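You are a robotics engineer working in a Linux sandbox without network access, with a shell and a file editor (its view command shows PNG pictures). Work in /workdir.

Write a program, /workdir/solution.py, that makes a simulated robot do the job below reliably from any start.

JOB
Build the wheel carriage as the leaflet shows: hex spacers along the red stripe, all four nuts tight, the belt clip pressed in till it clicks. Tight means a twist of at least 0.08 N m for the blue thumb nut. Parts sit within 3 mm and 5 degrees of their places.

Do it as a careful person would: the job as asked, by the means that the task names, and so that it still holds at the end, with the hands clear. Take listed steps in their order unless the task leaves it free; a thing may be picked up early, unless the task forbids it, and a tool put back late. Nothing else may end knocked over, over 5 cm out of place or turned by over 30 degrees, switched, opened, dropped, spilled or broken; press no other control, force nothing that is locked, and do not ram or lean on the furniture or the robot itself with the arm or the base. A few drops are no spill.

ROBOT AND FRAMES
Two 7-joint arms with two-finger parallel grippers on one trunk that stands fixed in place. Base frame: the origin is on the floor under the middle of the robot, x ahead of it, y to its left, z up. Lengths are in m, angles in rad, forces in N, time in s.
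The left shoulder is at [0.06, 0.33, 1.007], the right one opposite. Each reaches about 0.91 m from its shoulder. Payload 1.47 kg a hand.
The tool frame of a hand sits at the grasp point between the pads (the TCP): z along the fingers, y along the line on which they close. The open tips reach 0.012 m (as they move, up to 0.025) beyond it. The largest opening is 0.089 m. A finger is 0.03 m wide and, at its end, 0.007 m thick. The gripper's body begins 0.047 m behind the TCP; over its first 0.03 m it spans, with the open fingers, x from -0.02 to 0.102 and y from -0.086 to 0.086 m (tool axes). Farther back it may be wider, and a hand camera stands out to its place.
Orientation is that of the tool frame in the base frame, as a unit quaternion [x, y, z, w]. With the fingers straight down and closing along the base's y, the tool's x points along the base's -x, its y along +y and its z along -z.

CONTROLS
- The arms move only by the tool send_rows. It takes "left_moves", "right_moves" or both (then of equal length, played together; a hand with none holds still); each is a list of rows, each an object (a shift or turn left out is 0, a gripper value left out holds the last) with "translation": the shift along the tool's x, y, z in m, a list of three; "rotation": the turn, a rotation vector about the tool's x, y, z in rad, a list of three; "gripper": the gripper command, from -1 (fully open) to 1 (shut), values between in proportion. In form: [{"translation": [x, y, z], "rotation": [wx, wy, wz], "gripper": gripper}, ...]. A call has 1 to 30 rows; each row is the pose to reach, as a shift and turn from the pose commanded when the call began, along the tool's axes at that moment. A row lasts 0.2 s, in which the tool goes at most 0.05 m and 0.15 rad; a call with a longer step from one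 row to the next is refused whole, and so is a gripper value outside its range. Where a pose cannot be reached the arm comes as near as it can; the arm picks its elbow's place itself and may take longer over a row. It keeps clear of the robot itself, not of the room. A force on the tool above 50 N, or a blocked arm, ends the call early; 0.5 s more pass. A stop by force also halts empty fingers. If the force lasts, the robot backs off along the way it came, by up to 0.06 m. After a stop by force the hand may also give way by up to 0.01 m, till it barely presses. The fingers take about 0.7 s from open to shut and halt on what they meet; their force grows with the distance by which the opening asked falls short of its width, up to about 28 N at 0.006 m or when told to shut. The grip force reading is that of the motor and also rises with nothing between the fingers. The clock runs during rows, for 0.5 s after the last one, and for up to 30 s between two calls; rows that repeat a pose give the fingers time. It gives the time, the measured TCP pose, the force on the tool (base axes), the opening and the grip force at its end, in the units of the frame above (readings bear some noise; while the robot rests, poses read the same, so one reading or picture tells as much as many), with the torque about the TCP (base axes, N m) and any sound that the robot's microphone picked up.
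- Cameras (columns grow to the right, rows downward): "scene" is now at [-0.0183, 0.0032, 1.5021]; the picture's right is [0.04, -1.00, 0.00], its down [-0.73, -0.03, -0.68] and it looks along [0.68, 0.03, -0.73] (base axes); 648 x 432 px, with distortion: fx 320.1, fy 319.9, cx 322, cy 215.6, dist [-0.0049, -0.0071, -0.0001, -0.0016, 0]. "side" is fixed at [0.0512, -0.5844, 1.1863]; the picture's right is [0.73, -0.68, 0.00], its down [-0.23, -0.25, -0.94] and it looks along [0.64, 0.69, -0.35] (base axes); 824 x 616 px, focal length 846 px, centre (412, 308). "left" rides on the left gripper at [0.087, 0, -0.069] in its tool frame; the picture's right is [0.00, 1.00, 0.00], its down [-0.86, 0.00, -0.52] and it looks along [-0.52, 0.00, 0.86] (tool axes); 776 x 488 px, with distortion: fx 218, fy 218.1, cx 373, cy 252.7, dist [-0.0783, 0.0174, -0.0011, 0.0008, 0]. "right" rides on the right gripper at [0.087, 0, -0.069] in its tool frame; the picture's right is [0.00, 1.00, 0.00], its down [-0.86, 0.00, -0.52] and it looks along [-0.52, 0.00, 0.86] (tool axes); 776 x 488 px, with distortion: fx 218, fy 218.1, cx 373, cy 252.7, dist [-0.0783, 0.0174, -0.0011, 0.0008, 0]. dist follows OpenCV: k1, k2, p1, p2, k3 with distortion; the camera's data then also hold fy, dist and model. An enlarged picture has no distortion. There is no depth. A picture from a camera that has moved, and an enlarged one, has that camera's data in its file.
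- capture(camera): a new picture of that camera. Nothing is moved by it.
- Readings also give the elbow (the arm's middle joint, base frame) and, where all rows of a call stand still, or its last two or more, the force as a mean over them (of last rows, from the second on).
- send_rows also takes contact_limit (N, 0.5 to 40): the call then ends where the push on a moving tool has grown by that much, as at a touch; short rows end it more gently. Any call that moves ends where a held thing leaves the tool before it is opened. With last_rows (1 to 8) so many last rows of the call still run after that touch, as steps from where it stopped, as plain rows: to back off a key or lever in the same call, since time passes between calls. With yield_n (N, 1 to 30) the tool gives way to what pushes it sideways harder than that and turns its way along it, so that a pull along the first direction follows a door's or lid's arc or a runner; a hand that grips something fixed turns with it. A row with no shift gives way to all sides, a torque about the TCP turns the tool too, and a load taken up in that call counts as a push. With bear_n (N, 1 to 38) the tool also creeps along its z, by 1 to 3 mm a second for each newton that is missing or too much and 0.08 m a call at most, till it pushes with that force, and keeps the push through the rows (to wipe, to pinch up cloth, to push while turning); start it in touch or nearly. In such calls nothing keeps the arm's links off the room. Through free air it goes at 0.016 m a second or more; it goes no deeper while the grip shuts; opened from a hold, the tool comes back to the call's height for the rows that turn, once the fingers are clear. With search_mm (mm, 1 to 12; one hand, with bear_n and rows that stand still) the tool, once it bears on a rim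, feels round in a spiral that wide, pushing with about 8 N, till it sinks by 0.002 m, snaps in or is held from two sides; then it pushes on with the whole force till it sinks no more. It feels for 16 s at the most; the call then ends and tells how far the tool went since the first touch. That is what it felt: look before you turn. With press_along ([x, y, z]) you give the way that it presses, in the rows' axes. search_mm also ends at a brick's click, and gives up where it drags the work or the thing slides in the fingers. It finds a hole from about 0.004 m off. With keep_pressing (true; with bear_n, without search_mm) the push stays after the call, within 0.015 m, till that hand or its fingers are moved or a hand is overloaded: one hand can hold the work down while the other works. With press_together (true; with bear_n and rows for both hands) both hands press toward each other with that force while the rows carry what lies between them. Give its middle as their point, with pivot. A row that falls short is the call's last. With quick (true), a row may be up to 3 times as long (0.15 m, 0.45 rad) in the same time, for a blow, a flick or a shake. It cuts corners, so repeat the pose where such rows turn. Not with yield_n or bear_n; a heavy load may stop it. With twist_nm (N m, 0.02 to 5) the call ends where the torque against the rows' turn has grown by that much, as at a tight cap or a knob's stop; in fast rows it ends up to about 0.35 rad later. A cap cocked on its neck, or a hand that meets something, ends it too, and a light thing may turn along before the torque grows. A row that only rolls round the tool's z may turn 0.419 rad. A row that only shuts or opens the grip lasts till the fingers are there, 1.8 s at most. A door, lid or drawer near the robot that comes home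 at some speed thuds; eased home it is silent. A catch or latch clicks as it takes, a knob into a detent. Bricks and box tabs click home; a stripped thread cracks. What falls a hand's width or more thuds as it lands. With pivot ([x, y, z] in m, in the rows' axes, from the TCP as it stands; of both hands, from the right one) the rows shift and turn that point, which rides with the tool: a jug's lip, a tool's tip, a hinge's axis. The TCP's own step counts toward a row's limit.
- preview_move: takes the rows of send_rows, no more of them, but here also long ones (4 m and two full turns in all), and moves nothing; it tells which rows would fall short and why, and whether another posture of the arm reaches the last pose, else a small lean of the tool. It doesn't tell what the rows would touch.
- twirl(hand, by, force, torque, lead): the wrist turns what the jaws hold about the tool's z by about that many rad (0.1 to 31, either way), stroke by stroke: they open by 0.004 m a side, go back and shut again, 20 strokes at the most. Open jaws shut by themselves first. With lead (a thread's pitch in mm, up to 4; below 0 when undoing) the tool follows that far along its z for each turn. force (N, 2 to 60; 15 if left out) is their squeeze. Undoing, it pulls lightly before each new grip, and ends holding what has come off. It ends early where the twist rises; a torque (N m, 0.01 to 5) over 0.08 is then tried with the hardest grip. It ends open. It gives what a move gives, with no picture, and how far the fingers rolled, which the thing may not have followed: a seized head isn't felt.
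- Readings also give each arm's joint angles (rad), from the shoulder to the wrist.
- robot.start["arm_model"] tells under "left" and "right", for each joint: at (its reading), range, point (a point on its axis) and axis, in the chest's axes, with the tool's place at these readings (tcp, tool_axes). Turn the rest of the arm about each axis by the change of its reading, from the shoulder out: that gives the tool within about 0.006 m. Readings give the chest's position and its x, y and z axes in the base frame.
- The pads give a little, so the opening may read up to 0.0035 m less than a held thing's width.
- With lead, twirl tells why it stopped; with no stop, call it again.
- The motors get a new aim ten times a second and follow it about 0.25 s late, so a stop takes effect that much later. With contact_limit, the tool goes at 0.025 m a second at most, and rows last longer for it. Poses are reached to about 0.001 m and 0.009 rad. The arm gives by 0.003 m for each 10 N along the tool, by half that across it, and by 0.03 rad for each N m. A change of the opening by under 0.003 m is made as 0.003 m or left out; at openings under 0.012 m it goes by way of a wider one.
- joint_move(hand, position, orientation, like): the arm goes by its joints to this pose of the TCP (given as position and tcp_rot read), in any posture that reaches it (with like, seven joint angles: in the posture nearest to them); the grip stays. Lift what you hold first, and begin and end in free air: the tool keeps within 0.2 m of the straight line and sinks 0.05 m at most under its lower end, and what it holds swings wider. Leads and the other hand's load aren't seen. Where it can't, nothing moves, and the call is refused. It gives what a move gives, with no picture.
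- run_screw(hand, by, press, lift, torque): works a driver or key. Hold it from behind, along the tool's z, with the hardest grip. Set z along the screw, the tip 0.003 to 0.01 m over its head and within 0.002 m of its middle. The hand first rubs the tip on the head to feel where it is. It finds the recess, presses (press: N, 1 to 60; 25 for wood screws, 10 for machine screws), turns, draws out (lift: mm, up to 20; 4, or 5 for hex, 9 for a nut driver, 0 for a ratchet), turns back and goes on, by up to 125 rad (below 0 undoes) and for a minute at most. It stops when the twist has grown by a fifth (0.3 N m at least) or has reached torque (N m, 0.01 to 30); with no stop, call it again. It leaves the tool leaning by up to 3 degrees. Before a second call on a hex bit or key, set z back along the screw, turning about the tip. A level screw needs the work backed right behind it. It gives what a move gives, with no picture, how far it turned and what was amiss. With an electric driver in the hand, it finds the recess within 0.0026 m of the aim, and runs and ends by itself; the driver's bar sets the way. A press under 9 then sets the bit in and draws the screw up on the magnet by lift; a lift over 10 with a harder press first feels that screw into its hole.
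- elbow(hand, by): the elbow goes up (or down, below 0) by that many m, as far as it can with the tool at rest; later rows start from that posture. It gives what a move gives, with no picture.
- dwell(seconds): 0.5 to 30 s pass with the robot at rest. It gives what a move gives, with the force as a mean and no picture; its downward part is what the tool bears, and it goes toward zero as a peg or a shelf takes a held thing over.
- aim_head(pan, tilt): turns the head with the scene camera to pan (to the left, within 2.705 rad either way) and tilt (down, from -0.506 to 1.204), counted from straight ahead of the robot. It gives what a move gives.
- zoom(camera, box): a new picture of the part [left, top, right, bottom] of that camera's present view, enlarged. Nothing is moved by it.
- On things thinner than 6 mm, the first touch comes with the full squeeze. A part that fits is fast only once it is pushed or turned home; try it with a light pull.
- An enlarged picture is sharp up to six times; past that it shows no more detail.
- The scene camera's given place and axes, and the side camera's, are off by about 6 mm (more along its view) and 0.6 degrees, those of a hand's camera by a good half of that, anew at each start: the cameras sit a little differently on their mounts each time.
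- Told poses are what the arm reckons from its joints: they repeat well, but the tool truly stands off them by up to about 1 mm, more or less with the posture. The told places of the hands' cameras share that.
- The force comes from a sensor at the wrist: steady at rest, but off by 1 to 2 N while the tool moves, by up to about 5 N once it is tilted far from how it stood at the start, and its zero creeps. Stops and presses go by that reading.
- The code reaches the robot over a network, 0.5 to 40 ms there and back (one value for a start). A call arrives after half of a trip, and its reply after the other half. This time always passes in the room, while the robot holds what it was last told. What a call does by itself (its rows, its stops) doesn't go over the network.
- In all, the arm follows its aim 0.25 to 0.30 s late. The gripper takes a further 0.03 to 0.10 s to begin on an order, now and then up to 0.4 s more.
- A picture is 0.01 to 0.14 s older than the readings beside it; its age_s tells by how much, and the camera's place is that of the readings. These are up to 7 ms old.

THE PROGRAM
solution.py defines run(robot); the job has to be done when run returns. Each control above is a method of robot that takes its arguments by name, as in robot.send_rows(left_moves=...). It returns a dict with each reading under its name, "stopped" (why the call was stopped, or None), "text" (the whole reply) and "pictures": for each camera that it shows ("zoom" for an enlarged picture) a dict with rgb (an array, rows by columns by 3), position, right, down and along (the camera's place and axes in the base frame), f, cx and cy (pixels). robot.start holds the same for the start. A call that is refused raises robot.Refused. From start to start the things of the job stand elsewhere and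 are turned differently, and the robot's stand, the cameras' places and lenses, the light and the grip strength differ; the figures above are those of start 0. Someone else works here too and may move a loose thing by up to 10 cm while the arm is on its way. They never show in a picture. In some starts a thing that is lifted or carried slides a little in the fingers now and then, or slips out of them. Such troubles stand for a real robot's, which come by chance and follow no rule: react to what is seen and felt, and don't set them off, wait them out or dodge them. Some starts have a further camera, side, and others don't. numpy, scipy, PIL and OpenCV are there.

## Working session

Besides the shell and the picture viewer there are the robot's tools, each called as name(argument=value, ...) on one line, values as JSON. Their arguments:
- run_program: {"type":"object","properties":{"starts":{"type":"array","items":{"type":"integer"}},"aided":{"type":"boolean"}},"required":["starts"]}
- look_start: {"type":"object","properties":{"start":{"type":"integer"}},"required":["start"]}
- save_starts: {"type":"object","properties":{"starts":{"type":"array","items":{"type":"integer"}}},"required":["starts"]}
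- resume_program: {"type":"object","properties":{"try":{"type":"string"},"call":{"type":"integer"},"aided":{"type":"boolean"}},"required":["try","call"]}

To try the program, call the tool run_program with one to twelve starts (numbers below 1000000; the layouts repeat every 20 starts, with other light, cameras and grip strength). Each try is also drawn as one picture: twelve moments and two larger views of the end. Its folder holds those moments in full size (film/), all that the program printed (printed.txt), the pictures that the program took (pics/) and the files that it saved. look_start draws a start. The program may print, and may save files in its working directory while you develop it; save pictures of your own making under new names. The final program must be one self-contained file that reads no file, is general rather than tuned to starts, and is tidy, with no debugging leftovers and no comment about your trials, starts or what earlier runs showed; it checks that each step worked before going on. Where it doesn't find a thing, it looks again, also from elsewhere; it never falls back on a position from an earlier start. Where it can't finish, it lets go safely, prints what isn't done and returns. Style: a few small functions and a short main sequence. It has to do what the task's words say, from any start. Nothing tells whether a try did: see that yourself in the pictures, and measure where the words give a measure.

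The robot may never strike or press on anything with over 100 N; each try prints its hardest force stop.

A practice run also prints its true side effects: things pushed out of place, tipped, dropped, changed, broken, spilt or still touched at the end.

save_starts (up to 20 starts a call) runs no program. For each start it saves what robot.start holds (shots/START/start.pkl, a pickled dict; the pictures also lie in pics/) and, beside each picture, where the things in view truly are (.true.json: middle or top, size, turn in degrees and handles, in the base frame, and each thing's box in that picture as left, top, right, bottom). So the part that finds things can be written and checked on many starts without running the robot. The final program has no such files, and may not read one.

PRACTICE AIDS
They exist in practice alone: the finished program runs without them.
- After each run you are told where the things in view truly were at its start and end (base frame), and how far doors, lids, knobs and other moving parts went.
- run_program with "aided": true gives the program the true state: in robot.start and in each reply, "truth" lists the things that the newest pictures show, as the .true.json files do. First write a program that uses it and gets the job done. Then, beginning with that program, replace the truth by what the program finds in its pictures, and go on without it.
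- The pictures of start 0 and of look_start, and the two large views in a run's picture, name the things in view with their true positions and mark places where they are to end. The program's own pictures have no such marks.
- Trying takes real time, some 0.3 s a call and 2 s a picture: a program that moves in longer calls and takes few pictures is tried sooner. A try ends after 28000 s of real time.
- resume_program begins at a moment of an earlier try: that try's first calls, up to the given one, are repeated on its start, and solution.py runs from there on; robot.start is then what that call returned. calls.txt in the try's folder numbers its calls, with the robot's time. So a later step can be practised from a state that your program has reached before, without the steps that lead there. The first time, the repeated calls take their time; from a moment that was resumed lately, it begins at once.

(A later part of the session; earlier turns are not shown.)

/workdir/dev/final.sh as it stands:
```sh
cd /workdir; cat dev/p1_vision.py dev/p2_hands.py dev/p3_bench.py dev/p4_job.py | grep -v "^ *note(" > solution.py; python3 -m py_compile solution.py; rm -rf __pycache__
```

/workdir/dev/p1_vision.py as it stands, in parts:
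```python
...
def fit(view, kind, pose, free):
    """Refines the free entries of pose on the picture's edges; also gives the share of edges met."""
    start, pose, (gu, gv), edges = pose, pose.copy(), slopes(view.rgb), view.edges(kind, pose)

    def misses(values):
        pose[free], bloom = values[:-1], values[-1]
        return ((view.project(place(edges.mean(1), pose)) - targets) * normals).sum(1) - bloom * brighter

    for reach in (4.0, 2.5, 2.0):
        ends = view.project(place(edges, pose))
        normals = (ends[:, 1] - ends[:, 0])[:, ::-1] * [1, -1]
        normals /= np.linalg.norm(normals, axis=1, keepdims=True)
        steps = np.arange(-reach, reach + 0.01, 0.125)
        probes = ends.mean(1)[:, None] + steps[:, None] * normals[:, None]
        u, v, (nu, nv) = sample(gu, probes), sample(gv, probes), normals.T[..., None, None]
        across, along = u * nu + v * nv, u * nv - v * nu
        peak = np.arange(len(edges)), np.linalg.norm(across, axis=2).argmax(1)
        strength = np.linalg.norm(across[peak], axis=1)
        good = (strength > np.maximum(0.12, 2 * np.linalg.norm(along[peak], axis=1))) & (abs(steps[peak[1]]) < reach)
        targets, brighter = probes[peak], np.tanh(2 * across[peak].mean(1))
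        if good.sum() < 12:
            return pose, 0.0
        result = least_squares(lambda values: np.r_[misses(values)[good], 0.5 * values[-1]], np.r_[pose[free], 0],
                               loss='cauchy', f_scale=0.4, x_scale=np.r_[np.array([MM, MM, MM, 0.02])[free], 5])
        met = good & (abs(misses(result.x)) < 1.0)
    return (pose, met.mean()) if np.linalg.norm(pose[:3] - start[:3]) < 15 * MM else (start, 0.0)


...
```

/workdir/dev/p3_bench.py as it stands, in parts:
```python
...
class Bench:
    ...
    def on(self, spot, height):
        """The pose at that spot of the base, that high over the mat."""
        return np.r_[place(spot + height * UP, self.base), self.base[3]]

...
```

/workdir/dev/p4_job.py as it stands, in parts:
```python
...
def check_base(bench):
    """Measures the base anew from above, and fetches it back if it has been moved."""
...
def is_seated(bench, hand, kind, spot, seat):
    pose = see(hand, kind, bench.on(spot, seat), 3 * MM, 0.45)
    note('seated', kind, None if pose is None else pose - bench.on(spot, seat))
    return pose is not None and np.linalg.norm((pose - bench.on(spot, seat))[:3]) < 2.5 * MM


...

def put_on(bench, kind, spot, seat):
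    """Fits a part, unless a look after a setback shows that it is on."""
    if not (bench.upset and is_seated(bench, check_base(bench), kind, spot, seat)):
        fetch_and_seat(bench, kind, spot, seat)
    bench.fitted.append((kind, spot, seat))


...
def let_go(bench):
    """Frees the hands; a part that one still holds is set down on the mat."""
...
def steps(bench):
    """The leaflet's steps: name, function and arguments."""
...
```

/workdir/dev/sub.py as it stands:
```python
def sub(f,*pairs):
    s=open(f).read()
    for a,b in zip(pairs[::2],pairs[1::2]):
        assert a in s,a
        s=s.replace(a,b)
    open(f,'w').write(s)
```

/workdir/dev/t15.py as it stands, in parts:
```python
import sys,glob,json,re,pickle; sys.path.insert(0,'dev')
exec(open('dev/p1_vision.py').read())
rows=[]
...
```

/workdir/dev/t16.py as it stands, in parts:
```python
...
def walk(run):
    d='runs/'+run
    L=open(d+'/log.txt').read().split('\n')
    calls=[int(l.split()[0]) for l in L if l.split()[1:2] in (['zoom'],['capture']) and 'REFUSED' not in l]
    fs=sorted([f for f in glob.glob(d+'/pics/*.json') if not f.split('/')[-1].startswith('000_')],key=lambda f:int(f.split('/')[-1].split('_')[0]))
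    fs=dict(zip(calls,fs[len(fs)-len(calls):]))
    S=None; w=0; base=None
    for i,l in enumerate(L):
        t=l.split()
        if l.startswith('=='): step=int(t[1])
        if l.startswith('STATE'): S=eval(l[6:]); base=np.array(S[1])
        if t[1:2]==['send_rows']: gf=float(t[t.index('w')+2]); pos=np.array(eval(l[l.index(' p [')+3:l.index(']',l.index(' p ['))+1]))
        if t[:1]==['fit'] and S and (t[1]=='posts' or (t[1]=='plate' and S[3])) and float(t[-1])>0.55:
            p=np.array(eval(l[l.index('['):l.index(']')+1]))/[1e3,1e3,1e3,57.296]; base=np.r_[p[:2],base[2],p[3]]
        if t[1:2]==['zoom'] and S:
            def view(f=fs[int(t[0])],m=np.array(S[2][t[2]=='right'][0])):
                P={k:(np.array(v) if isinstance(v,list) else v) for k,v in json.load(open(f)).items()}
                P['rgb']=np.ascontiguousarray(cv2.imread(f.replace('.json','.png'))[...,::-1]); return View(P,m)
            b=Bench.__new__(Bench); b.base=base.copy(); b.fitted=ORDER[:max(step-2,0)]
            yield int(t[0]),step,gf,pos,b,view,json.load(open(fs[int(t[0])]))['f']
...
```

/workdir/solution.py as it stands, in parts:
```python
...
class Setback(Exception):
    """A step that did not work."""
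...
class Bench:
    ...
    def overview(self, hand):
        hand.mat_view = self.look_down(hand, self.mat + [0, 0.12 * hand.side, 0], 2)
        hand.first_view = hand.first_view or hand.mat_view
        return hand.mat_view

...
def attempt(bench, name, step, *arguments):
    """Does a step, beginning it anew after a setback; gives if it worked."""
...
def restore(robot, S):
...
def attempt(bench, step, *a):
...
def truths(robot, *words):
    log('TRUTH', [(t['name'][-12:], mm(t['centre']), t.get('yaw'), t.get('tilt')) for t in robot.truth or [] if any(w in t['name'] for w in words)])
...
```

View /workdir/runs/029_start17/film.png

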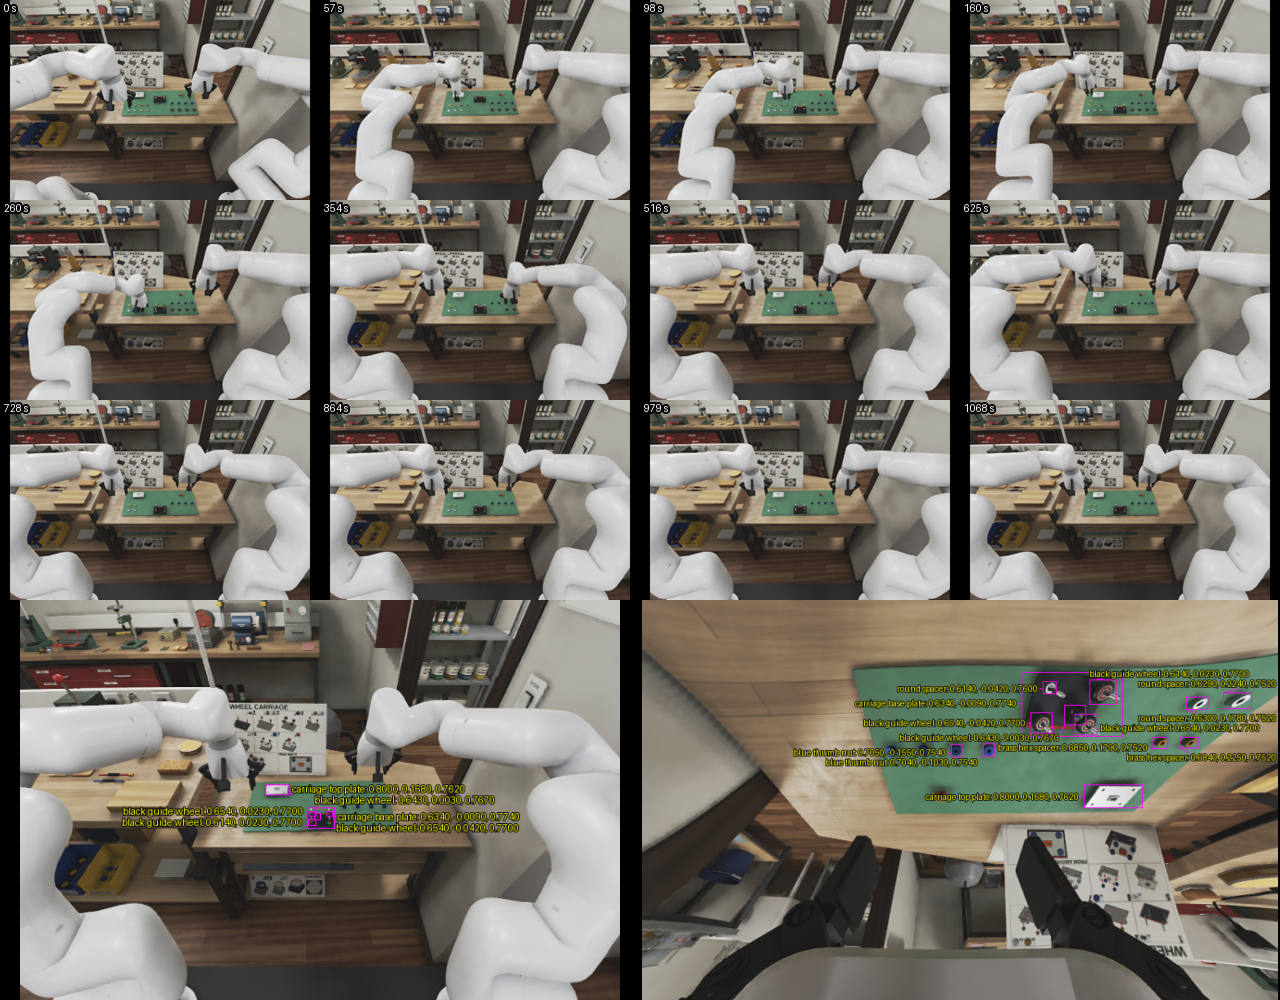

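```bash
cd /workdir; for f in runs/0{19,20,21,22,23,24,28,29}_*/log.txt; do [ -f $f ] && grep -B2 "slipped out" $f | grep -v "^--" | grep -v TRUTH | grep "send_rows" | tail -8 | awk -v f=$f '{print f, $0}' | sed 's/runs\///; s/\/log.txt//' | cut -c1-150; done; echo; sed -n 733,790p runs/029_start20/log.txt | cut -c1-200
```

```text
019_start3 123 send_rows left 9  p [625.5, 187.3, 848.0] e [-0.1, 0.3, 0.2] F [-0.2, 0.0, -0.7] T [0.0, 0.01, -0.02] w 12.2 27.5 el [0.26, 0.34, 1.23]
019_start3 124 send_rows left 13  p [612.5, 75.3, 848.4] e [-0.5, 0.0, 0.3] F [-0.6, 0.2, -0.8] T [-0.02, -0.08, -0.02] w 0.0 22.3 el [0.27, 0.3, 1.21
019_start5 295 send_rows left 9  p [620.0, 173.3, 847.2] e [0.1, 0.0, -0.1] F [0.5, 0.0, 0.8] T [0.01, 0.08, 0.0] w 0.0 22.8 el [0.25, 0.34, 1.23] t 4
019_start5 296 send_rows left 10  p [585.6, 13.7, 850.2] e [-2.4, -0.2, -0.2] F [0.3, 0.1, 0.5] T [-0.01, 0.06, 0.0] w 0.0 23.2 el [0.27, 0.28, 1.21] 
019_start6 85 send_rows left 9  p [685.6, 155.5, 848.6] e [1.0, 0.1, 0.0] F [0.0, 0.0, 0.0] T [0.0, -0.01, 0.0] w 12.0 27.7 el [0.3, 0.32, 1.18] t 126
019_start6 86 send_rows left 11  p [658.6, 9.7, 848.8] e [0.9, 0.3, 0.1] F [-0.1, 0.4, 0.4] T [-0.06, -0.02, 0.0] w 0.0 22.2 el [0.31, 0.25, 1.15] t 1
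019_start6 120 send_rows left 9  p [631.3, 108.3, 848.4] e [-0.1, -0.1, 0.0] F [-0.3, 0.2, -0.1] T [-0.03, -0.05, -0.01] w 12.0 28.0 el [0.28, 0.31, 1
019_start6 121 send_rows left 6  p [618.7, 63.7, 849.7] e [0.5, -0.1, 0.1] F [-0.3, 0.3, -0.3] T [-0.04, -0.06, 0.0] w 0.0 22.7 el [0.28, 0.29, 1.2] t
024_start17 199 send_rows right 11  p [642.7, -263.4, 848.5] e [-74.7, -0.1, 0.1] F [0.1, 0.4, 0.0] T [-0.06, 0.0, 0.0] w 23.2 27.8 el [0.25, -0.34, 1
024_start17 200 send_rows right 28  p [624.2, -137.6, 848.0] e [-32.9, -0.1, -0.1] F [0.0, 0.3, 0.0] T [-0.05, -0.01, 0.01] w 0.0 19.8 el [0.26, -0.31
028_start27 201 send_rows right 11  p [609.4, -242.6, 846.3] e [-86.6, -0.3, -0.0] F [-0.3, -0.2, -0.2] T [0.03, -0.04, 0.0] w 0.0 22.6 el [0.23, -0.3
028_start27 244 send_rows left 11  p [687.3, 197.0, 831.9] e [-3.8, 0.3, -0.4] F [-0.8, -0.3, 0.1] T [0.03, -0.12, -0.01] w 0.0 22.9 el [0.3, 0.33, 1.
029_start17 69 send_rows left 1  p [640.0, -3.9, 849.1] e [-0.2, 0.2, -0.0] F [-0.2, -0.1, 0.0] T [0.02, -0.04, -0.01] w 0.0 20.4 el [0.3, 0.25, 1.16]
029_start17 200 send_rows right 1  p [635.5, -13.9, 849.7] e [-0.6, 0.0, 0.0] F [0.0, 0.1, 0.1] T [-0.03, -0.01, 0.01] w 0.0 22.8 el [0.3, -0.26, 1.17
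029_start18 87 send_rows left 11  p [680.5, 139.8, 848.3] e [-2.7, -0.0, -0.3] F [0.2, -0.2, -0.2] T [0.03, 0.02, 0.0] w 12.0 27.4 el [0.3, 0.32, 1.18
029_start18 88 send_rows left 22  p [675.7, 118.9, 847.9] e [-2.2, -0.0, -0.3] F [0.0, -0.2, 0.0] T [0.02, 0.01, 0.0] w 0.0 23.1 el [0.3, 0.31, 1.18] 
029_start18 154 send_rows left 1  p [618.5, 1.4, 849.9] e [0.3, 0.0, 0.0] F [0.2, -0.3, 0.0] T [0.05, 0.03, -0.01] w 0.0 22.8 el [0.29, 0.26, 1.18] q7
029_start18 267 send_rows right 1  p [612.0, -15.4, 849.4] e [0.1, 0.1, -0.1] F [-0.2, 0.3, 0.2] T [-0.05, -0.02, -0.01] w 0.0 22.6 el [0.29, -0.27, 1
029_start18 363 send_rows left 1  p [612.9, 12.7, 848.1] e [0.0, -0.3, -0.1] F [0.0, -0.1, 0.2] T [0.01, 0.01, 0.0] w 0.0 22.5 el [0.28, 0.26, 1.19] q
029_start19 348 send_rows right 1  p [616.4, -19.4, 849.4] e [-6.0, -0.2, 0.0] F [-0.4, 0.2, 0.5] T [-0.05, -0.07, 0.0] w 0.0 22.3 el [0.29, -0.27, 1.
029_start19 427 send_rows right 1  p [593.4, 4.8, 847.8] e [-6.4, -0.0, -0.2] F [-0.3, 0.2, 0.2] T [-0.05, -0.06, 0.0] w 0.0 22.3 el [0.28, -0.25, 1.2
029_start19 724 send_rows right 1  p [624.1, -16.4, 859.5] e [0.3, -8.0, -0.0] F [-0.9, 0.6, 0.7] T [-0.13, -0.14, -0.02] w 0.0 21.0 el [0.27, -0.27, 
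029_start20 176 send_rows right 1  p [651.6, -7.2, 849.8] e [1.1, -0.2, -0.1] F [0.0, 0.0, 0.2] T [0.0, 0.0, -0.01] w 0.0 22.9 el [0.31, -0.25, 1.15] 
029_start20 387 send_rows left 15  p [676.4, 198.2, 843.6] e [-171.1, 60.2, 0.2] F [-1.4, -0.7, 1.5] T [0.02, 0.1, 0.06] w 13.5 28.1 el [0.19, 0.1, 1.
029_start20 388 send_rows left 23 {'contact_limit': 3} p [676.4, 197.9, 798.4] e [-170.9, 60.1, 0.3] F [-1.3, -0.6, 1.3] T [0.03, 0.06, 0.06] w 0.0 22
029_start20 491 send_rows left 11  p [689.7, 156.1, 848.3] e [8.5, -5.9, -0.1] F [-0.1, -0.4, 0.3] T [0.07, -0.01, 0.0] w 16.5 28.0 el [0.29, 0.33, 1.
029_start20 492 send_rows left 21  p [690.1, 156.4, 848.5] e [98.8, -2.8, 0.1] F [-0.1, -0.2, 0.9] T [0.03, -0.02, -0.01] w 0.0 21.9 el [0.3, 0.29, 1.
029_start20 607 send_rows left 11  p [689.3, 200.2, 848.0] e [39.2, 0.0, -0.1] F [0.0, -0.6, 0.1] T [0.09, -0.02, -0.01] w 11.9 28.7 el [0.3, 0.34, 1.
029_start20 608 send_rows left 30  p [677.5, 127.7, 848.7] e [27.5, -0.2, -0.3] F [-0.2, -0.3, 0.5] T [0.05, -0.05, -0.01] w 0.0 22.8 el [0.3, 0.32, 1
029_start20 724 send_rows left 1  p [639.8, -4.0, 856.2] e [0.3, -9.3, 0.2] F [-0.5, -0.3, 0.5] T [0.06, -0.06, 0.01] w 0.0 22.7 el [0.28, 0.25, 1.19]

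== 11 put_on ('hex',)
STATE [[0.7174999237060546, -0.012500076293945228, 0.7390000000000002], [0.6302195950348916, -0.012697628855591015, 0.7482738674915242, -0.012399248568436144], [([-0.006421142738005159, -0.00361086145
297 send_rows left 10  p [657.7, 146.8, 958.7] e [-0.1, -14.8, -0.1] F [-0.3, -0.4, 0.5] T [0.06, -0.04, 0.01] w 88.8 0.2 el [0.22, 0.32, 1.26] q7 -2.618 t 504.7 real 866  
298 zoom left 
299 send_rows left 8  p [577.4, 237.0, 958.8] e [6.0, -0.3, -0.0] F [0.0, -0.1, 0.1] T [0.03, -0.02, -0.01] w 88.8 0.0 el [0.17, 0.33, 1.28] q7 -2.78 t 507.6 real 870  
300 send_rows right 8  p [657.1, -172.0, 959.2] e [0.1, -15.1, 0.1] F [0.0, 0.2, 0.0] T [0.0, -0.01, -0.03] w 88.8 0.0 el [0.21, -0.33, 1.26] q7 -2.653 t 509.8 real 872  
301 zoom right 
302 send_rows right 8  p [577.6, -262.5, 959.3] e [-5.6, -0.2, -0.3] F [-0.2, -0.2, -0.1] T [0.07, -0.04, -0.02] w 88.8 0.0 el [0.17, -0.34, 1.28] q7 -2.827 t 512.6 real 876  
303 send_rows left 8  p [657.8, 147.1, 959.3] e [-0.1, -14.5, -0.3] F [0.0, -0.3, 0.9] T [0.05, 0.02, 0.0] w 88.8 0.0 el [0.22, 0.32, 1.26] q7 -2.621 t 514.8 real 878  
304 zoom left 
305 zoom left 
    fit hex [619.62, 219.77, 748.27, 48.73] share 0.45
    fit hex [617.34, 217.42, 748.27, 48.71] share 0.32
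    fit hex [622.82, 218.48, 748.27, 32.31] share 0.22
306 zoom left 
    fit hex [797.12, 272.87, 748.27, -28.29] share 0.28
    fit hex [797.06, 272.81, 748.27, -28.42] share 0.29
    fit hex [799.32, 274.32, 748.27, -59.21] share 0.19
307 send_rows left 8  p [577.4, 237.4, 958.9] e [5.5, -0.5, 0.1] F [-0.1, -0.2, 0.5] T [0.04, -0.03, -0.01] w 88.8 0.1 el [0.17, 0.34, 1.28] q7 -2.786 t 517.9 real 884  
308 send_rows right 8  p [657.8, -173.2, 958.7] e [-0.1, -14.6, 0.2] F [0.0, 0.3, -0.1] T [-0.02, -0.01, -0.02] w 88.8 0.1 el [0.21, -0.33, 1.26] q7 -2.656 t 520.0 real 886  
309 zoom right 
310 zoom right 
311 zoom right 
    fit hex [585.48, -44.08, 747.6, -28.95] share 0.00
    fit hex [585.73, -28.53, 747.6, -30.51] share 0.00
    fit hex [585.56, 17.7, 747.6, -30.0] share 0.00
    fit hex [539.06, 20.11, 747.6, -30.0] share 0.00
    fit hex [585.56, 1.66, 747.6, -30.0] share 0.00
    fit hex [585.56, -8.49, 747.6, -30.0] share 0.00
312 zoom right 
    fit hex [584.63, -61.74, 747.6, -30.0] share 0.00
    fit hex [537.64, -67.55, 747.6, -30.0] share 0.00
    fit hex [538.36, -52.05, 747.6, -30.0] share 0.00
    fit hex [583.42, -132.71, 747.6, -30.0] share 0.00
    fit hex [584.63, -49.87, 747.6, -30.0] share 0.00
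    fit hex [584.39, -70.22, 747.6, -30.0] share 0.00
    fit round [537.53, -47.69, 747.6, 0.0] share 0.00
    fit round [539.07, -46.66, 747.6, 0.0] share 0.00
    fit round [535.22, -48.97, 747.6, 0.0] share 0.00
    fit wheel [539.56, -49.75, 747.6, 0.0] share 0.00
    fit wheel [536.5, -51.28, 747.6, 0.0] share 0.00
    fit wheel [536.5, -47.96, 747.6, 0.0] share 0.00
    fit nut [539.3, -50.51, 747.6, 0.0] share 0.00
    fit nut [539.55, -54.58, 747.6, 0.0] share 0.00
    fit nut [539.55, -48.73, 747.6, 0.0] share 0.00
    fit clip [539.49, -55.23, 747.6, 0.0] share 0.00
    fit clip [539.74, -53.24, 747.6, 0.0] share 0.00
    fit clip [541.73, -51.74, 747.6, -60.0] share 0.00
313 zoom right 
    fit hex [582.52, -202.75, 747.6, -30.0] share 0.00
    fit hex [582.52, -192.75, 747.6, -30.0] share 0.00
    fit hex [582.98, -168.18, 747.6, 20.0] share 0.00
    fit hex [582.52, -213.67, 747.6, -30.0] share 0.00
    fit hex [582.52, -184.33, 747.6, -30.0] share 0.00
    fit hex [582.98, -157.49, 747.6, 20.0] share 0.00
314 zoom right 
    fit hex [584.84, -281.3, 747.6, 0.0] share 0.00
    fit hex [583.62, -294.0, 747.6, -30.0] share 0.00
```

```bash
cd /workdir; cat dev/lm.py; sed -n 378,410p runs/029_start17/log.txt | grep -v "^    fit" | cut -c1-190; grep -v "^    fit" runs/029_start17/log.txt | awk '/^== 9/{p=1} p' | head -30 | cut -c1-190
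```

```text
import sys,pickle,cv2,numpy as np
def grid(ims,cols):
    h=max(i.shape[0] for i in ims); w=max(i.shape[1] for i in ims)
    rows=(len(ims)+cols-1)//cols
    out=np.zeros((rows*h,cols*w,3),np.uint8)
    for k,i in enumerate(ims):
        r,c=divmod(k,cols); out[r*h:r*h+i.shape[0],c*w:c*w+i.shape[1]]=i
    return out
def put(ims,cols,name='dev/m.png'): cv2.imwrite(name,grid(ims,cols)[...,::-1])
def load(run): return pickle.load(open(f'runs/{run}/log.pkl','rb'))
import json,glob
def pic(run,n):
    calls=[int(l.split()[0]) for l in open(f'runs/{run}/log.txt') if l.split()[1:2] in (['zoom'],['capture']) and 'REFUSED' not in l]
    fs=sorted([f for f in glob.glob(f'runs/{run}/pics/*.json') if not f.split('/')[-1].startswith('000_')],key=lambda f:int(f.split('/')[-1].split('_')[0]))
    f=fs[len(fs)-len(calls)+calls.index(n)]
    p={k:(np.array(v) if isinstance(v,list) else v) for k,v in json.load(open(f)).items()}
    p['rgb']=np.ascontiguousarray(cv2.imread(f.replace('.json','.png'))[...,::-1]); return p
def show(run,ns,cols=2,scale=1.0):
    ims=[]
    for n in ns:
        im=cv2.resize(pic(run,n)['rgb'],None,fx=scale,fy=scale,interpolation=cv2.INTER_AREA); cv2.putText(im,str(n),(5,20),0,0.6,(255,255,0),2); ims.append(im)
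    put(ims,cols)
if __name__=='__main__': show(sys.argv[1],list(map(int,sys.argv[4:])),int(sys.argv[2]),float(sys.argv[3]))
198 dwell right 0 {'seconds': 1} p [635.5, -13.9, 849.7] e [-0.6, 0.0, 0.0] F [0.1, 0.2, 0.1] T [-0.04, 0.0, 0.01] w 31.6 0.1 el [0.3, -0.26, 1.17] q7 -2.419 t 335.2 real 591  
199 zoom right 
TRUTH [('e base plate', [635.0, -9.0, 774.0], -90.0, 0), (' guide wheel', [655.0, 23.0, 770.0], -110.0, 0), (' guide wheel', [644.0, 3.0, 767.0], -41.0, 90), (' guide wheel', [641.0, -209.0,
200 send_rows right 1  p [635.5, -13.9, 849.7] e [-0.6, 0.0, 0.0] F [0.0, 0.1, 0.1] T [-0.03, -0.01, 0.01] w 0.0 22.8 el [0.3, -0.26, 1.17] q7 -2.419 t 336.4 real 594  
  NOTE SETBACK fitting a wheel a part slipped out of the fingers
201 capture right 
202 capture scene 
203 send_rows left 1  p [580.2, 243.4, 973.8] e [5.5, 0.0, -0.3] F [-0.2, 0.0, -0.1] T [-0.01, -0.03, 0.0] w 88.8 0.1 el [0.17, 0.34, 1.28] q7 -2.808 t 337.2 real 597  
204 send_rows right 1  p [635.5, -13.9, 849.7] e [-0.6, 0.0, 0.0] F [0.0, 0.3, 0.2] T [-0.05, -0.01, 0.01] w 8.0 0.1 el [0.3, -0.26, 1.17] q7 -2.419 t 338.1 real 598  
205 send_rows right 4  p [634.5, -9.5, 847.3] e [-0.7, 0.0, 0.1] F [-0.1, 0.2, 0.3] T [-0.03, -0.03, 0.01] w 88.8 0.1 el [0.3, -0.26, 1.17] q7 -2.41 t 339.4 real 599  
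206 zoom right 
207 zoom right 
  NOTE seated wheel None
208 send_rows right 12  p [660.9, -167.7, 974.7] e [0.2, -15.1, 0.1] F [0.1, 0.2, 0.2] T [-0.03, 0.02, 0.0] w 88.8 0.0 el [0.21, -0.33, 1.26] q7 -2.651 t 342.7 real 605  
209 zoom right 
210 send_rows right 12  p [678.9, -9.8, 847.0] e [0.2, 0.3, -0.2] F [0.2, 0.4, 0.2] T [-0.06, 0.02, 0.01] w 88.8 0.0 el [0.32, -0.24, 1.12] q7 -2.503 t 345.7 real 609  
211 zoom right 
== 9 put_on ('wheel',)
STATE [[0.72, -0.007499999999999951, 0.7540000000000002], [0.6343597414620857, -0.00934665970300422, 0.7477545805597109, -0.016397134672821834], [([0.01055517359038347, -0.007280098502268475
251 send_rows right 13  p [660.2, -167.3, 973.0] e [-0.0, -15.1, 0.4] F [0.5, 0.3, 0.0] T [-0.05, 0.05, 0.0] w 88.4 0.0 el [0.21, -0.33, 1.26] q7 -2.644 t 419.4 real 747  
252 zoom right 
253 send_rows right 8  p [579.2, -258.1, 975.2] e [-5.7, 0.2, -0.4] F [0.6, 0.2, 0.0] T [-0.03, 0.08, 0.01] w 88.4 0.1 el [0.17, -0.34, 1.28] q7 -2.81 t 421.9 real 751  
254 send_rows left 8  p [660.5, 152.9, 973.0] e [0.0, -15.1, 0.0] F [-0.1, 0.2, 0.1] T [-0.02, 0.0, -0.01] w 88.8 0.1 el [0.21, 0.32, 1.26] q7 -2.634 t 424.0 real 753  
255 zoom left 
256 send_rows left 8  p [579.4, 242.2, 974.8] e [6.0, 0.2, 0.4] F [0.0, 0.3, -0.1] T [-0.03, -0.01, -0.01] w 88.8 0.1 el [0.17, 0.34, 1.28] q7 -2.787 t 426.4 real 757  
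257 send_rows right 8  p [660.3, -167.2, 974.4] e [0.0, -14.8, 0.0] F [0.6, 0.1, 0.0] T [-0.02, 0.07, 0.0] w 88.4 0.1 el [0.21, -0.33, 1.26] q7 -2.642 t 428.6 real 759  
258 zoom right 
259 send_rows right 8  p [579.8, -257.3, 974.1] e [-5.7, -0.2, 0.1] F [0.5, 0.2, -0.1] T [-0.03, 0.06, 0.0] w 88.4 0.1 el [0.17, -0.34, 1.28] q7 -2.817 t 431.1 real 763  
260 send_rows left 8  p [659.9, 152.9, 974.2] e [0.2, -14.9, 0.1] F [0.0, 0.2, 0.1] T [-0.05, -0.01, -0.01] w 88.8 0.1 el [0.21, 0.32, 1.26] q7 -2.63 t 433.2 real 765  
261 zoom left 
262 zoom left 
263 zoom left 
264 zoom left 
265 zoom left 
266 zoom left 
267 zoom left 
268 zoom left 
269 zoom left 
270 zoom left 
271 zoom left 
272 zoom left 
273 zoom left 
274 zoom left 
275 zoom left 
276 zoom left 
277 zoom left 
278 zoom left 
```

```bash
cd /workdir; python3 dev/lm.py 029_start17 2 0.8 199 206 209 211; cp dev/m.png dev/m1.png; grep -v "^    fit" runs/029_start18/log.txt | awk '/^== 12/{p=1} p' | sed -n 12,50p | cut -c1-170
```

```text
356 send_rows left 1  p [628.0, 188.9, 773.9] e [-8.3, -0.1, -0.3] F [0.2, -0.4, 0.3] T [0.07, 0.04, 0.01] w 12.0 27.9 el [0.28, 0.34, 1.2] q7 -2.812 t 605.9 real 1053  
357 zoom left 
358 send_rows left 11  p [627.8, 188.4, 848.6] e [-8.3, -0.1, -0.3] F [0.0, -0.1, 0.0] T [0.03, 0.0, 0.0] w 12.0 28.3 el [0.26, 0.34, 1.23] q7 -2.85 t 608.7 real 1060  
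359 send_rows left 22  p [612.9, 12.6, 848.1] e [0.0, -0.3, -0.1] F [0.0, -0.2, 0.1] T [0.02, 0.01, 0.0] w 12.0 28.4 el [0.28, 0.26, 1.19] q7 -2.423 t 613.7 real 1068  
360 send_rows left 1  p [612.9, 12.6, 848.1] e [0.0, -0.3, -0.2] F [-0.3, -0.2, 0.2] T [0.03, -0.03, 0.01] w 20.1 0.1 el [0.28, 0.26, 1.19] q7 -2.423 t 614.6 real 1069  
361 dwell right 0 {'seconds': 1} p [569.6, -247.7, 974.9] e [-5.3, 0.1, -0.5] F [-0.1, 0.3, 0.0] T [-0.06, -0.01, 0.0] w 88.8 0.0 el [0.16, -0.34, 1.29] q7 -2.813 t 616.1
362 zoom left 
TRUTH [('e base plate', [622.0, -1.0, 774.0], -90.0, 0), ('round spacer', [602.0, 31.0, 760.0], -74.0, 0), ('round spacer', [626.0, -21.0, 760.0], 117.0, 180), ('round sp
363 send_rows left 1  p [612.9, 12.7, 848.1] e [0.0, -0.3, -0.1] F [0.0, -0.1, 0.2] T [0.01, 0.01, 0.0] w 0.0 22.5 el [0.28, 0.26, 1.19] q7 -2.423 t 617.1 real 1073  
  NOTE SETBACK fitting a round spacer a part slipped out of the fingers
364 capture left 
365 capture scene 
366 send_rows left 1  p [612.9, 12.7, 848.1] e [0.0, -0.3, -0.1] F [-0.1, -0.2, 0.0] T [0.02, 0.0, 0.01] w 8.1 0.0 el [0.28, 0.26, 1.19] q7 -2.423 t 618.2 real 1076  
367 send_rows right 1  p [569.6, -247.7, 974.9] e [-5.3, 0.1, -0.5] F [-0.1, 0.3, 0.1] T [-0.06, -0.01, -0.01] w 88.8 0.0 el [0.16, -0.34, 1.29] q7 -2.813 t 618.9 real 10
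368 send_rows left 4  p [621.8, -0.0, 847.8] e [0.0, 0.2, 0.0] F [-0.1, -0.4, 0.1] T [0.06, -0.01, 0.01] w 88.8 0.0 el [0.29, 0.25, 1.18] q7 -2.421 t 620.3 real 1078  
369 zoom left 
370 zoom left 
  NOTE seated round None
371 send_rows left 12  p [648.1, 162.6, 974.4] e [-0.1, -14.8, 0.1] F [-0.2, -0.4, 0.1] T [0.05, -0.02, 0.03] w 88.8 0.0 el [0.2, 0.32, 1.27] q7 -2.663 t 623.6 real 1084 
372 zoom left 
373 send_rows left 12  p [666.9, -0.4, 848.8] e [0.2, -0.3, -0.2] F [0.1, -0.1, 0.5] T [0.01, 0.01, 0.01] w 88.8 0.0 el [0.31, 0.24, 1.13] q7 -2.48 t 626.7 real 1089  
374 zoom left 
375 send_rows left 9  p [626.5, -20.6, 848.2] e [-26.0, 0.2, 0.1] F [0.0, -0.4, 0.4] T [0.05, 0.0, 0.01] w 21.6 0.0 el [0.3, 0.25, 1.16] q7 -2.827 t 631.1 real 1096  
376 zoom left 
377 zoom left 
  NOTE grip round (np.float64(-0.45), np.float64(-0.0), 10.5)
378 send_rows left 4  p [636.1, -24.8, 848.4] e [-26.0, 0.2, 0.1] F [0.0, -0.3, 0.1] T [0.05, 0.01, 0.01] w 21.6 0.1 el [0.31, 0.24, 1.15] q7 -2.84 t 632.9 real 1100  
379 send_rows left 21 {'contact_limit': 3} p [636.0, -24.5, 800.8] e [-26.0, -0.1, -0.3] F [-0.1, -0.4, 1.4] T [0.01, -0.02, 0.01] w 21.6 0.6 el [0.31, 0.24, 1.13] q7 -2.
  NOTE SETBACK fitting a round spacer the fingers met something beside the round
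380 capture left 
381 capture scene 
382 send_rows left 1  p [635.9, -24.5, 800.6] e [-26.0, -0.1, -0.3] F [0.1, -0.4, 0.2] T [0.07, 0.02, 0.01] w 28.8 0.0 el [0.31, 0.24, 1.13] q7 -2.827 t 637.3 real 1115  
383 send_rows left 9  p [635.8, -24.3, 848.1] e [-26.0, -0.1, -0.3] F [0.0, -0.1, 0.1] T [0.02, 0.01, 0.0] w 28.8 0.1 el [0.31, 0.24, 1.15] q7 -2.841 t 639.7 real 1117  
384 send_rows right 1  p [569.5, -247.5, 974.9] e [-5.3, 0.1, -0.5] F [-0.1, 0.3, 0.0] T [-0.06, 0.0, -0.01] w 88.8 0.0 el [0.16, -0.34, 1.29] q7 -2.812 t 640.4 real 1118
385 send_rows left 9  p [621.8, -0.3, 848.3] e [0.3, -0.2, 0.1] F [0.1, -0.1, 0.0] T [0.02, 0.02, 0.0] w 88.5 0.1 el [0.29, 0.26, 1.18] q7 -2.409 t 642.8 real 1120  
386 zoom left 
387 zoom left 
  NOTE seated round None
388 send_rows left 12  p [648.0, 161.8, 974.5] e [-0.1, -14.8, 0.0] F [-0.1, -0.4, 0.2] T [0.05, -0.01, 0.03] w 88.5 0.1 el [0.2, 0.32, 1.27] q7 -2.66 t 646.2 real 1127  
```

View /workdir/dev/m1.png

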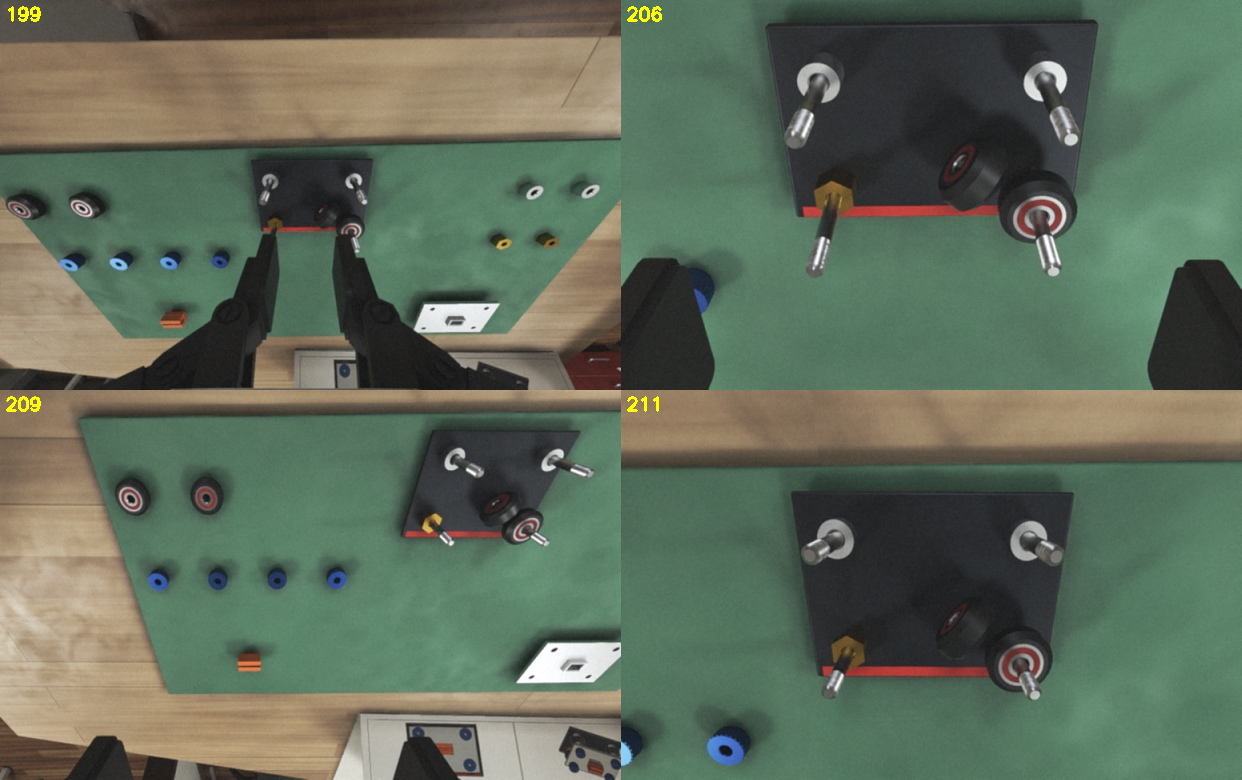

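```bash
cd /workdir; cat dev/res.sh dev/cont.py dev/sub.py; grep -v "^    fit" runs/029_start20/log.txt | awk '/^== 14/{p=1} p' | sed -n 1,40p | cut -c1-170; tail -3 runs/029_start20/calls.txt | cut -c1-150;  grep -n "^72[0-9]" runs/029_start20/calls.txt | cut -c1-120
```

```text
# usage: res.sh exp run call  -> builds solution.py with S = last STATE logged at or before call
cd /workdir; sh dev/mk.sh $1; python3 - <<P >> solution.py
S=None
for l in open('runs/$2/log.txt'):
    w=l.split()
    if w and w[0].isdigit() and int(w[0])>$3: break
    if l.startswith('STATE'): S=l[6:]
print('\nS =',S)
P
@guard
def run(robot):
    robot, b = restore(robot, S)
    for s in steps(b)[_STEP[0]:]:
        if not attempt(b, *s): return print('GAVE UP', s[0])
    print('done')
def sub(f,*pairs):
    s=open(f).read()
    for a,b in zip(pairs[::2],pairs[1::2]):
        assert a in s,a
        s=s.replace(a,b)
    open(f,'w').write(s)
== 14 put_on ('plate',)
STATE [[0.7174999237060546, -0.012500076293945228, 0.7390000000000002], [0.6318967673731823, -0.01320667958121105, 0.7482738674915242, 0.00821600497032516], [([-0.0064211
711 send_rows left 13  p [656.8, 147.3, 960.3] e [0.0, -14.9, 0.0] F [-0.7, -0.3, 0.7] T [0.06, -0.08, 0.01] w 88.8 0.0 el [0.21, 0.32, 1.26] q7 -2.627 t 1099.4 real 2061
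712 zoom left 
713 send_rows left 11  p [793.3, 163.1, 848.5] e [0.3, -9.5, -0.0] F [-0.4, -0.5, 0.4] T [0.08, -0.04, 0.02] w 28.4 0.0 el [0.34, 0.28, 1.08] q7 -2.782 t 1108.1 real 2077
714 zoom left 
  NOTE grip plate (np.float64(0.0), np.float64(0.16), np.float64(6.4))
715 send_rows left 4  p [793.0, 162.6, 848.3] e [0.3, -8.9, -0.0] F [-0.3, -0.5, 0.7] T [0.07, -0.02, 0.02] w 28.4 0.1 el [0.34, 0.28, 1.08] q7 -2.791 t 1113.0 real 2085 
716 send_rows left 19 {'contact_limit': 3} p [792.3, 162.7, 789.3] e [0.3, -8.9, -0.0] F [-0.4, -0.5, 0.7] T [0.09, -0.05, 0.02] w 28.4 0.0 el [0.35, 0.28, 1.07] q7 -2.76
717 send_rows left 1  p [792.7, 162.3, 789.8] e [0.2, -9.1, 0.4] F [-1.7, 0.1, 2.4] T [0.03, -0.05, -0.01] w 18.4 28.2 el [0.35, 0.28, 1.06] q7 -2.765 t 1118.5 real 2094 
718 zoom left 
719 send_rows left 10  p [792.4, 162.4, 847.4] e [0.2, -8.9, 0.4] F [-0.2, -0.2, 0.2] T [0.03, -0.01, 0.01] w 18.4 27.9 el [0.34, 0.28, 1.08] q7 -2.786 t 1122.3 real 2112
720 send_rows left 28  p [639.3, -4.7, 856.3] e [0.3, -8.9, 0.4] F [-0.3, -0.5, 0.2] T [0.09, -0.02, 0.01] w 18.4 27.5 el [0.28, 0.25, 1.19] q7 -2.349 t 1128.5 real 2122 
721 send_rows left 1  p [639.8, -4.1, 856.2] e [0.3, -9.3, 0.2] F [-0.5, -0.4, 0.5] T [0.07, -0.05, 0.01] w 25.9 0.0 el [0.28, 0.25, 1.19] q7 -2.351 t 1129.4 real 2124  
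722 dwell right 0 {'seconds': 1} p [577.6, -262.5, 959.1] e [-5.4, 0.0, 0.0] F [-0.7, 0.3, 0.7] T [-0.03, -0.11, -0.02] w 88.8 0.1 el [0.17, -0.34, 1.28] q7 -2.838 t 1131
723 zoom left 
TRUTH [('e base plate', [631.0, -14.0, 774.0], -90.0, 0), ('ge top plate', [637.0, -5.0, 805.0], -90.0, 0)]
724 send_rows left 1  p [639.8, -4.0, 856.2] e [0.3, -9.3, 0.2] F [-0.5, -0.3, 0.5] T [0.06, -0.06, 0.01] w 0.0 22.7 el [0.28, 0.25, 1.19] q7 -2.351 t 1132.2 real 2127  
  NOTE SETBACK fitting the top plate a part slipped out of the fingers
725 capture left 
726 capture scene 
727 send_rows left 1  p [639.8, -4.0, 856.2] e [0.3, -9.3, 0.2] F [-0.4, -0.3, 0.5] T [0.06, -0.04, 0.01] w 8.1 0.0 el [0.28, 0.25, 1.19] q7 -2.351 t 1133.3 real 2130  
728 send_rows right 1  p [577.6, -262.5, 959.1] e [-5.4, 0.0, 0.0] F [-0.7, 0.4, 0.6] T [-0.03, -0.1, -0.01] w 88.8 0.0 el [0.17, -0.34, 1.28] q7 -2.838 t 1134.0 real 213
729 send_rows left 5  p [631.6, -13.4, 847.5] e [0.8, 0.1, 0.2] F [0.0, -0.3, 0.3] T [0.06, 0.01, 0.0] w 88.8 0.1 el [0.3, 0.24, 1.16] q7 -2.417 t 1135.6 real 2133  
730 zoom left 
731 send_rows left 11  p [658.7, 146.7, 958.9] e [-0.2, -14.7, -0.2] F [-0.5, -0.4, 0.7] T [0.06, -0.05, 0.01] w 88.8 0.0 el [0.22, 0.31, 1.26] q7 -2.648 t 1138.8 real 21
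732 zoom left 
733 zoom left 
734 send_rows left 8  p [577.0, 236.6, 959.0] e [5.8, -0.3, -0.0] F [-0.3, -0.5, 0.5] T [0.09, -0.03, 0.0] w 88.8 0.0 el [0.17, 0.33, 1.28] q7 -2.794 t 1141.7 real 2142  
735 send_rows right 8  p [657.3, -172.6, 958.7] e [-0.1, -14.8, 0.0] F [-0.8, 0.5, 0.5] T [-0.05, -0.09, -0.03] w 88.8 0.0 el [0.21, -0.33, 1.26] q7 -2.653 t 1143.9 real 
736 zoom right 
737 zoom right 
  NOTE SETBACK fitting the top plate the base is not to be seen
738 capture right 
739 capture scene 
740 send_rows left 1  p [577.1, 236.6, 958.9] e [5.8, -0.3, -0.0] F [-0.1, -0.4, 0.5] T [0.07, -0.01, 0.0] w 88.8 0.0 el [0.17, 0.33, 1.28] q7 -2.794 t 1145.4 real 2149  
741 send_rows right 1  p [657.2, -172.7, 958.7] e [-0.1, -14.8, 0.0] F [-0.8, 0.4, 0.4] T [-0.03, -0.09, -0.02] w 88.8 0.0 el [0.21, -0.33, 1.26] q7 -2.653 t 1146.2 real 
742 send_rows right 11  p [631.7, -13.7, 847.7] e [0.5, -0.1, -0.0] F [-1.0, 0.5, 0.6] T [-0.06, -0.14, -0.01] w 88.8 0.0 el [0.3, -0.26, 1.18] q7 -2.435 t 1149.0 real 21
743 zoom right 
744 send_rows right 15  p [578.4, -262.7, 959.9] e [-5.5, 0.1, 0.1] F [-0.6, 0.2, 0.3] T [-0.01, -0.09, -0.02] w 88.8 0.1 el [0.17, -0.34, 1.28] q7 -2.833 t 1152.9 real 2
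851 1275.0 s capture
852 1275.8 s send_rows
853 1276.5 s send_rows
720:720 1128.5 s send_rows
721:721 1129.4 s send_rows
722:722 1131.0 s dwell
723:723 1131.0 s zoom
724:724 1132.2 s send_rows
725:725 1132.2 s capture
726:726 1132.3 s capture
727:727 1133.3 s send_rows
728:728 1134.0 s send_rows
729:729 1135.6 s send_rows
```

```bash
cd /workdir; python3 dev/lm.py 029_start20 2 0.8 723 730 732 733 2>&1 | tail -3
```

```text
(no output)
```

```bash
cd /workdir; for s in 17 18 19 20; do echo "--- $s"; grep "NOTE \(push\|caught\|seated\|nut\)" runs/029_start$s/log.txt | grep -v "push ('[a-z]*', 4)" | cut -c8-90 | awk '{printf "%s | ", $0} END {print ""}'; done; python3 - <<'P'
import sys; sys.path.insert(0,'dev')
from sub import sub
sub('dev/p4_job.py','''def put_on(bench, kind, spot, seat):
    """Fits a part, unless a look after a setback shows that it is on."""
    if not (bench.upset and is_seated(bench, check_base(bench), kind, spot, seat)):
''','''def is_already_on(bench, kind, spot, seat):
    """Looks the base over after a setback; a plate that has fallen onto the posts may hide it."""
    try:
        return is_seated(bench, check_base(bench), kind, spot, seat)
    except Setback:
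        let_go(bench)
        return False


def put_on(bench, kind, spot, seat):
    if not (bench.upset and is_already_on(bench, kind, spot, seat)):
''')
sub('dev/p1_vision.py','steps = np.arange(-reach','offsets = np.arange(-reach','+ steps[:, None] * normals','+ offsets[:, None] * normals','''(abs(steps[peak[1]]) < reach)''','''(abs(offsets[peak[1]]) < reach)''')
P
awk 'length>120 {print FILENAME": "FNR}' dev/p?_*.py
```

```text
--- 17
seated hex None | seated hex [0.43, -0.05, 0.0, 0.24] | seated hex [0.03, -0.56, 0.0, 0.2] | seated round [-0.41, 0.39, 0.0, 0.0] | seated round [-0.44, -1.08, 0.0, 0.0] | seated wheel [-0.19, 0.26, 0.0, 0.0] | seated wheel None | seated wheel [-0.09, -0.37, 0.0, 0.0] | seated wheel [0.37, -0.04, 0.0, 0.0] | seated wheel None | seated wheel None | seated wheel None | seated wheel None | seated wheel None | seated wheel None | seated wheel None | seated wheel None | seated wheel None | 
--- 18
push ('hex', 6) [0.53, 0.33, 31.0, 0.03] | seated hex [-0.12, 0.02, 0.0, 0.3] | seated hex None | seated hex [0.61, -0.5, 0.0, 0.28] | seated round [0.68, -0.37, 0.0, 0.0] | seated round None | seated round [0.13, -0.72, 0.0, 0.0] | seated wheel [0.37, 0.16, 0.0, 0.0] | seated wheel [0.16, 0.14, 0.0, 0.0] | seated wheel [-0.19, 0.45, 0.0, 0.0] | seated wheel None | seated wheel [-0.6, -0.29, 0.0, 0.0] | seated hex [0.17, -0.14, 0.0, 0.12] | seated hex [0.31, 0.04, 0.0, 0.02] | seated round None | seated round None | seated round None | seated round None | seated round None | seated round [-0.24, -0.26, 0.0, 0.0] | seated round None | seated round None | seated round None | seated round None | seated round None | seated round None | seated round None | seated round None | seated round None | 
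--- 19
seated hex [0.68, 0.01, 0.0, -0.06] | seated hex [0.18, -0.08, 0.0, -0.09] | push ('round', 6) [0.21, -0.03, 42.87, 0.37] | push ('round', 8) [0.41, -0.13, 42.97, 0.37] | caught round [0.41, 0.07, 42.67, 0.37] | seated round [0.33, 0.34, 0.0, 0.0] | seated round [0.4, -0.7, 0.0, 0.0] | seated wheel [-1.01, 0.91, 0.0, 0.0] | seated wheel [-0.99, -0.0, 0.0, 0.0] | seated wheel [-0.47, 0.11, 0.0, 0.0] | seated wheel [-0.0, 0.15, 0.0, 0.0] | push ('hex', 6) [0.76, -0.11, 23.6, -0.32] | seated hex [0.09, 0.07, 0.0, 0.27] | push ('hex', 6) [0.36, 0.39, 23.09, -0.04] | seated hex [0.19, 0.08, 0.0, 0.11] | seated round [0.2, -0.0, 0.0, 0.0] | seated round [0.09, -0.52, 0.0, 0.0] | seated plate [-0.49, -0.42, -0.83, -0.21] | seated nut [-0.18, 0.38, 0.0, 0.0] | seated nut None | seated nut [-0.07, -0.35, 0.0, 0.0] | seated nut [0.21, 0.37, 0.0, 0.0] | seated nut None | seated nut None | seated nut None | seated nut None | seated nut [-0.29, 0.05, 0.0, 0.0] | nut 0.0 [0.1, 0.25, 57.5] | nut 4.4 [0.69, -0.34, 53.07] | nut 0.0 [0.78, -0.44, 57.5] | nut 4.9 [0.75, -2.0, 52.55] | nut 0.0 [-0.54, 1.02, 56.91] | nut 4.0 [-0.83, 0.89, 52.91] | nut 0.0 [-1.03, 1.07, 56.91] | nut 4.9 [-0.26, 1.62, 52.04] | seated clip None | seated clip None | seated clip [0.18, -0.72, 0.0, 0.11] | 
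--- 20
push ('hex', 6) [0.61, -1.15, 43.92, 0.04] | seated hex [-0.6, 0.86, 0.0, -0.23] | seated hex None | push ('hex', 6) [0.61, -0.4, 30.67, 0.05] | seated hex [-0.66, -0.03, 0.0, 0.33] | seated round [-0.91, 0.72, 0.0, 0.0] | seated round [-0.23, 0.42, 0.0, 0.0] | seated wheel None | seated wheel [0.01, -0.12, 0.0, 0.0] | seated wheel [-0.79, 0.1, 0.0, 0.0] | seated wheel [0.19, -0.29, 0.0, 0.0] | seated wheel [-0.16, 0.22, 0.0, 0.0] | seated hex [-0.03, 0.17, 0.0, -0.15] | seated hex None | seated hex None | seated hex None | seated hex [-0.49, 0.04, 0.0, -0.53] | seated round [-0.18, -0.32, 0.0, 0.0] | seated round [-0.62, 0.29, 0.0, 0.0] | 
```

```bash
cd /workdir; cat > dev/cont_up.py <<'P'
@guard
def run(robot):
    robot, b = restore(robot, S)
    b.active = b.left
    s = steps(b)[_STEP[0]]
    def first(bench, *a):
        if not hasattr(b, 'once'):
            b.once = 1; b.overview(b.left); raise Setback('resumed after a slip')
        s[1](bench, *a)
    print(attempt(b, s[0], first, *s[2:]))
    truths(robot, 'plate')
P
sh dev/res.sh cont_up 029_start20 728; tail -3 solution.py | cut -c1-300
```

```text
S = [[0.7174999237060546, -0.012500076293945228, 0.7390000000000002], [0.6318967673731823, -0.01320667958121105, 0.7482738674915242, 0.00821600497032516], [([-0.006421142738005159, -0.0036108614513250476, 0.0002514723096905562, -0.0004826411299648175, 0.0017507680641154762, -0.003018992223717104], 0
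```

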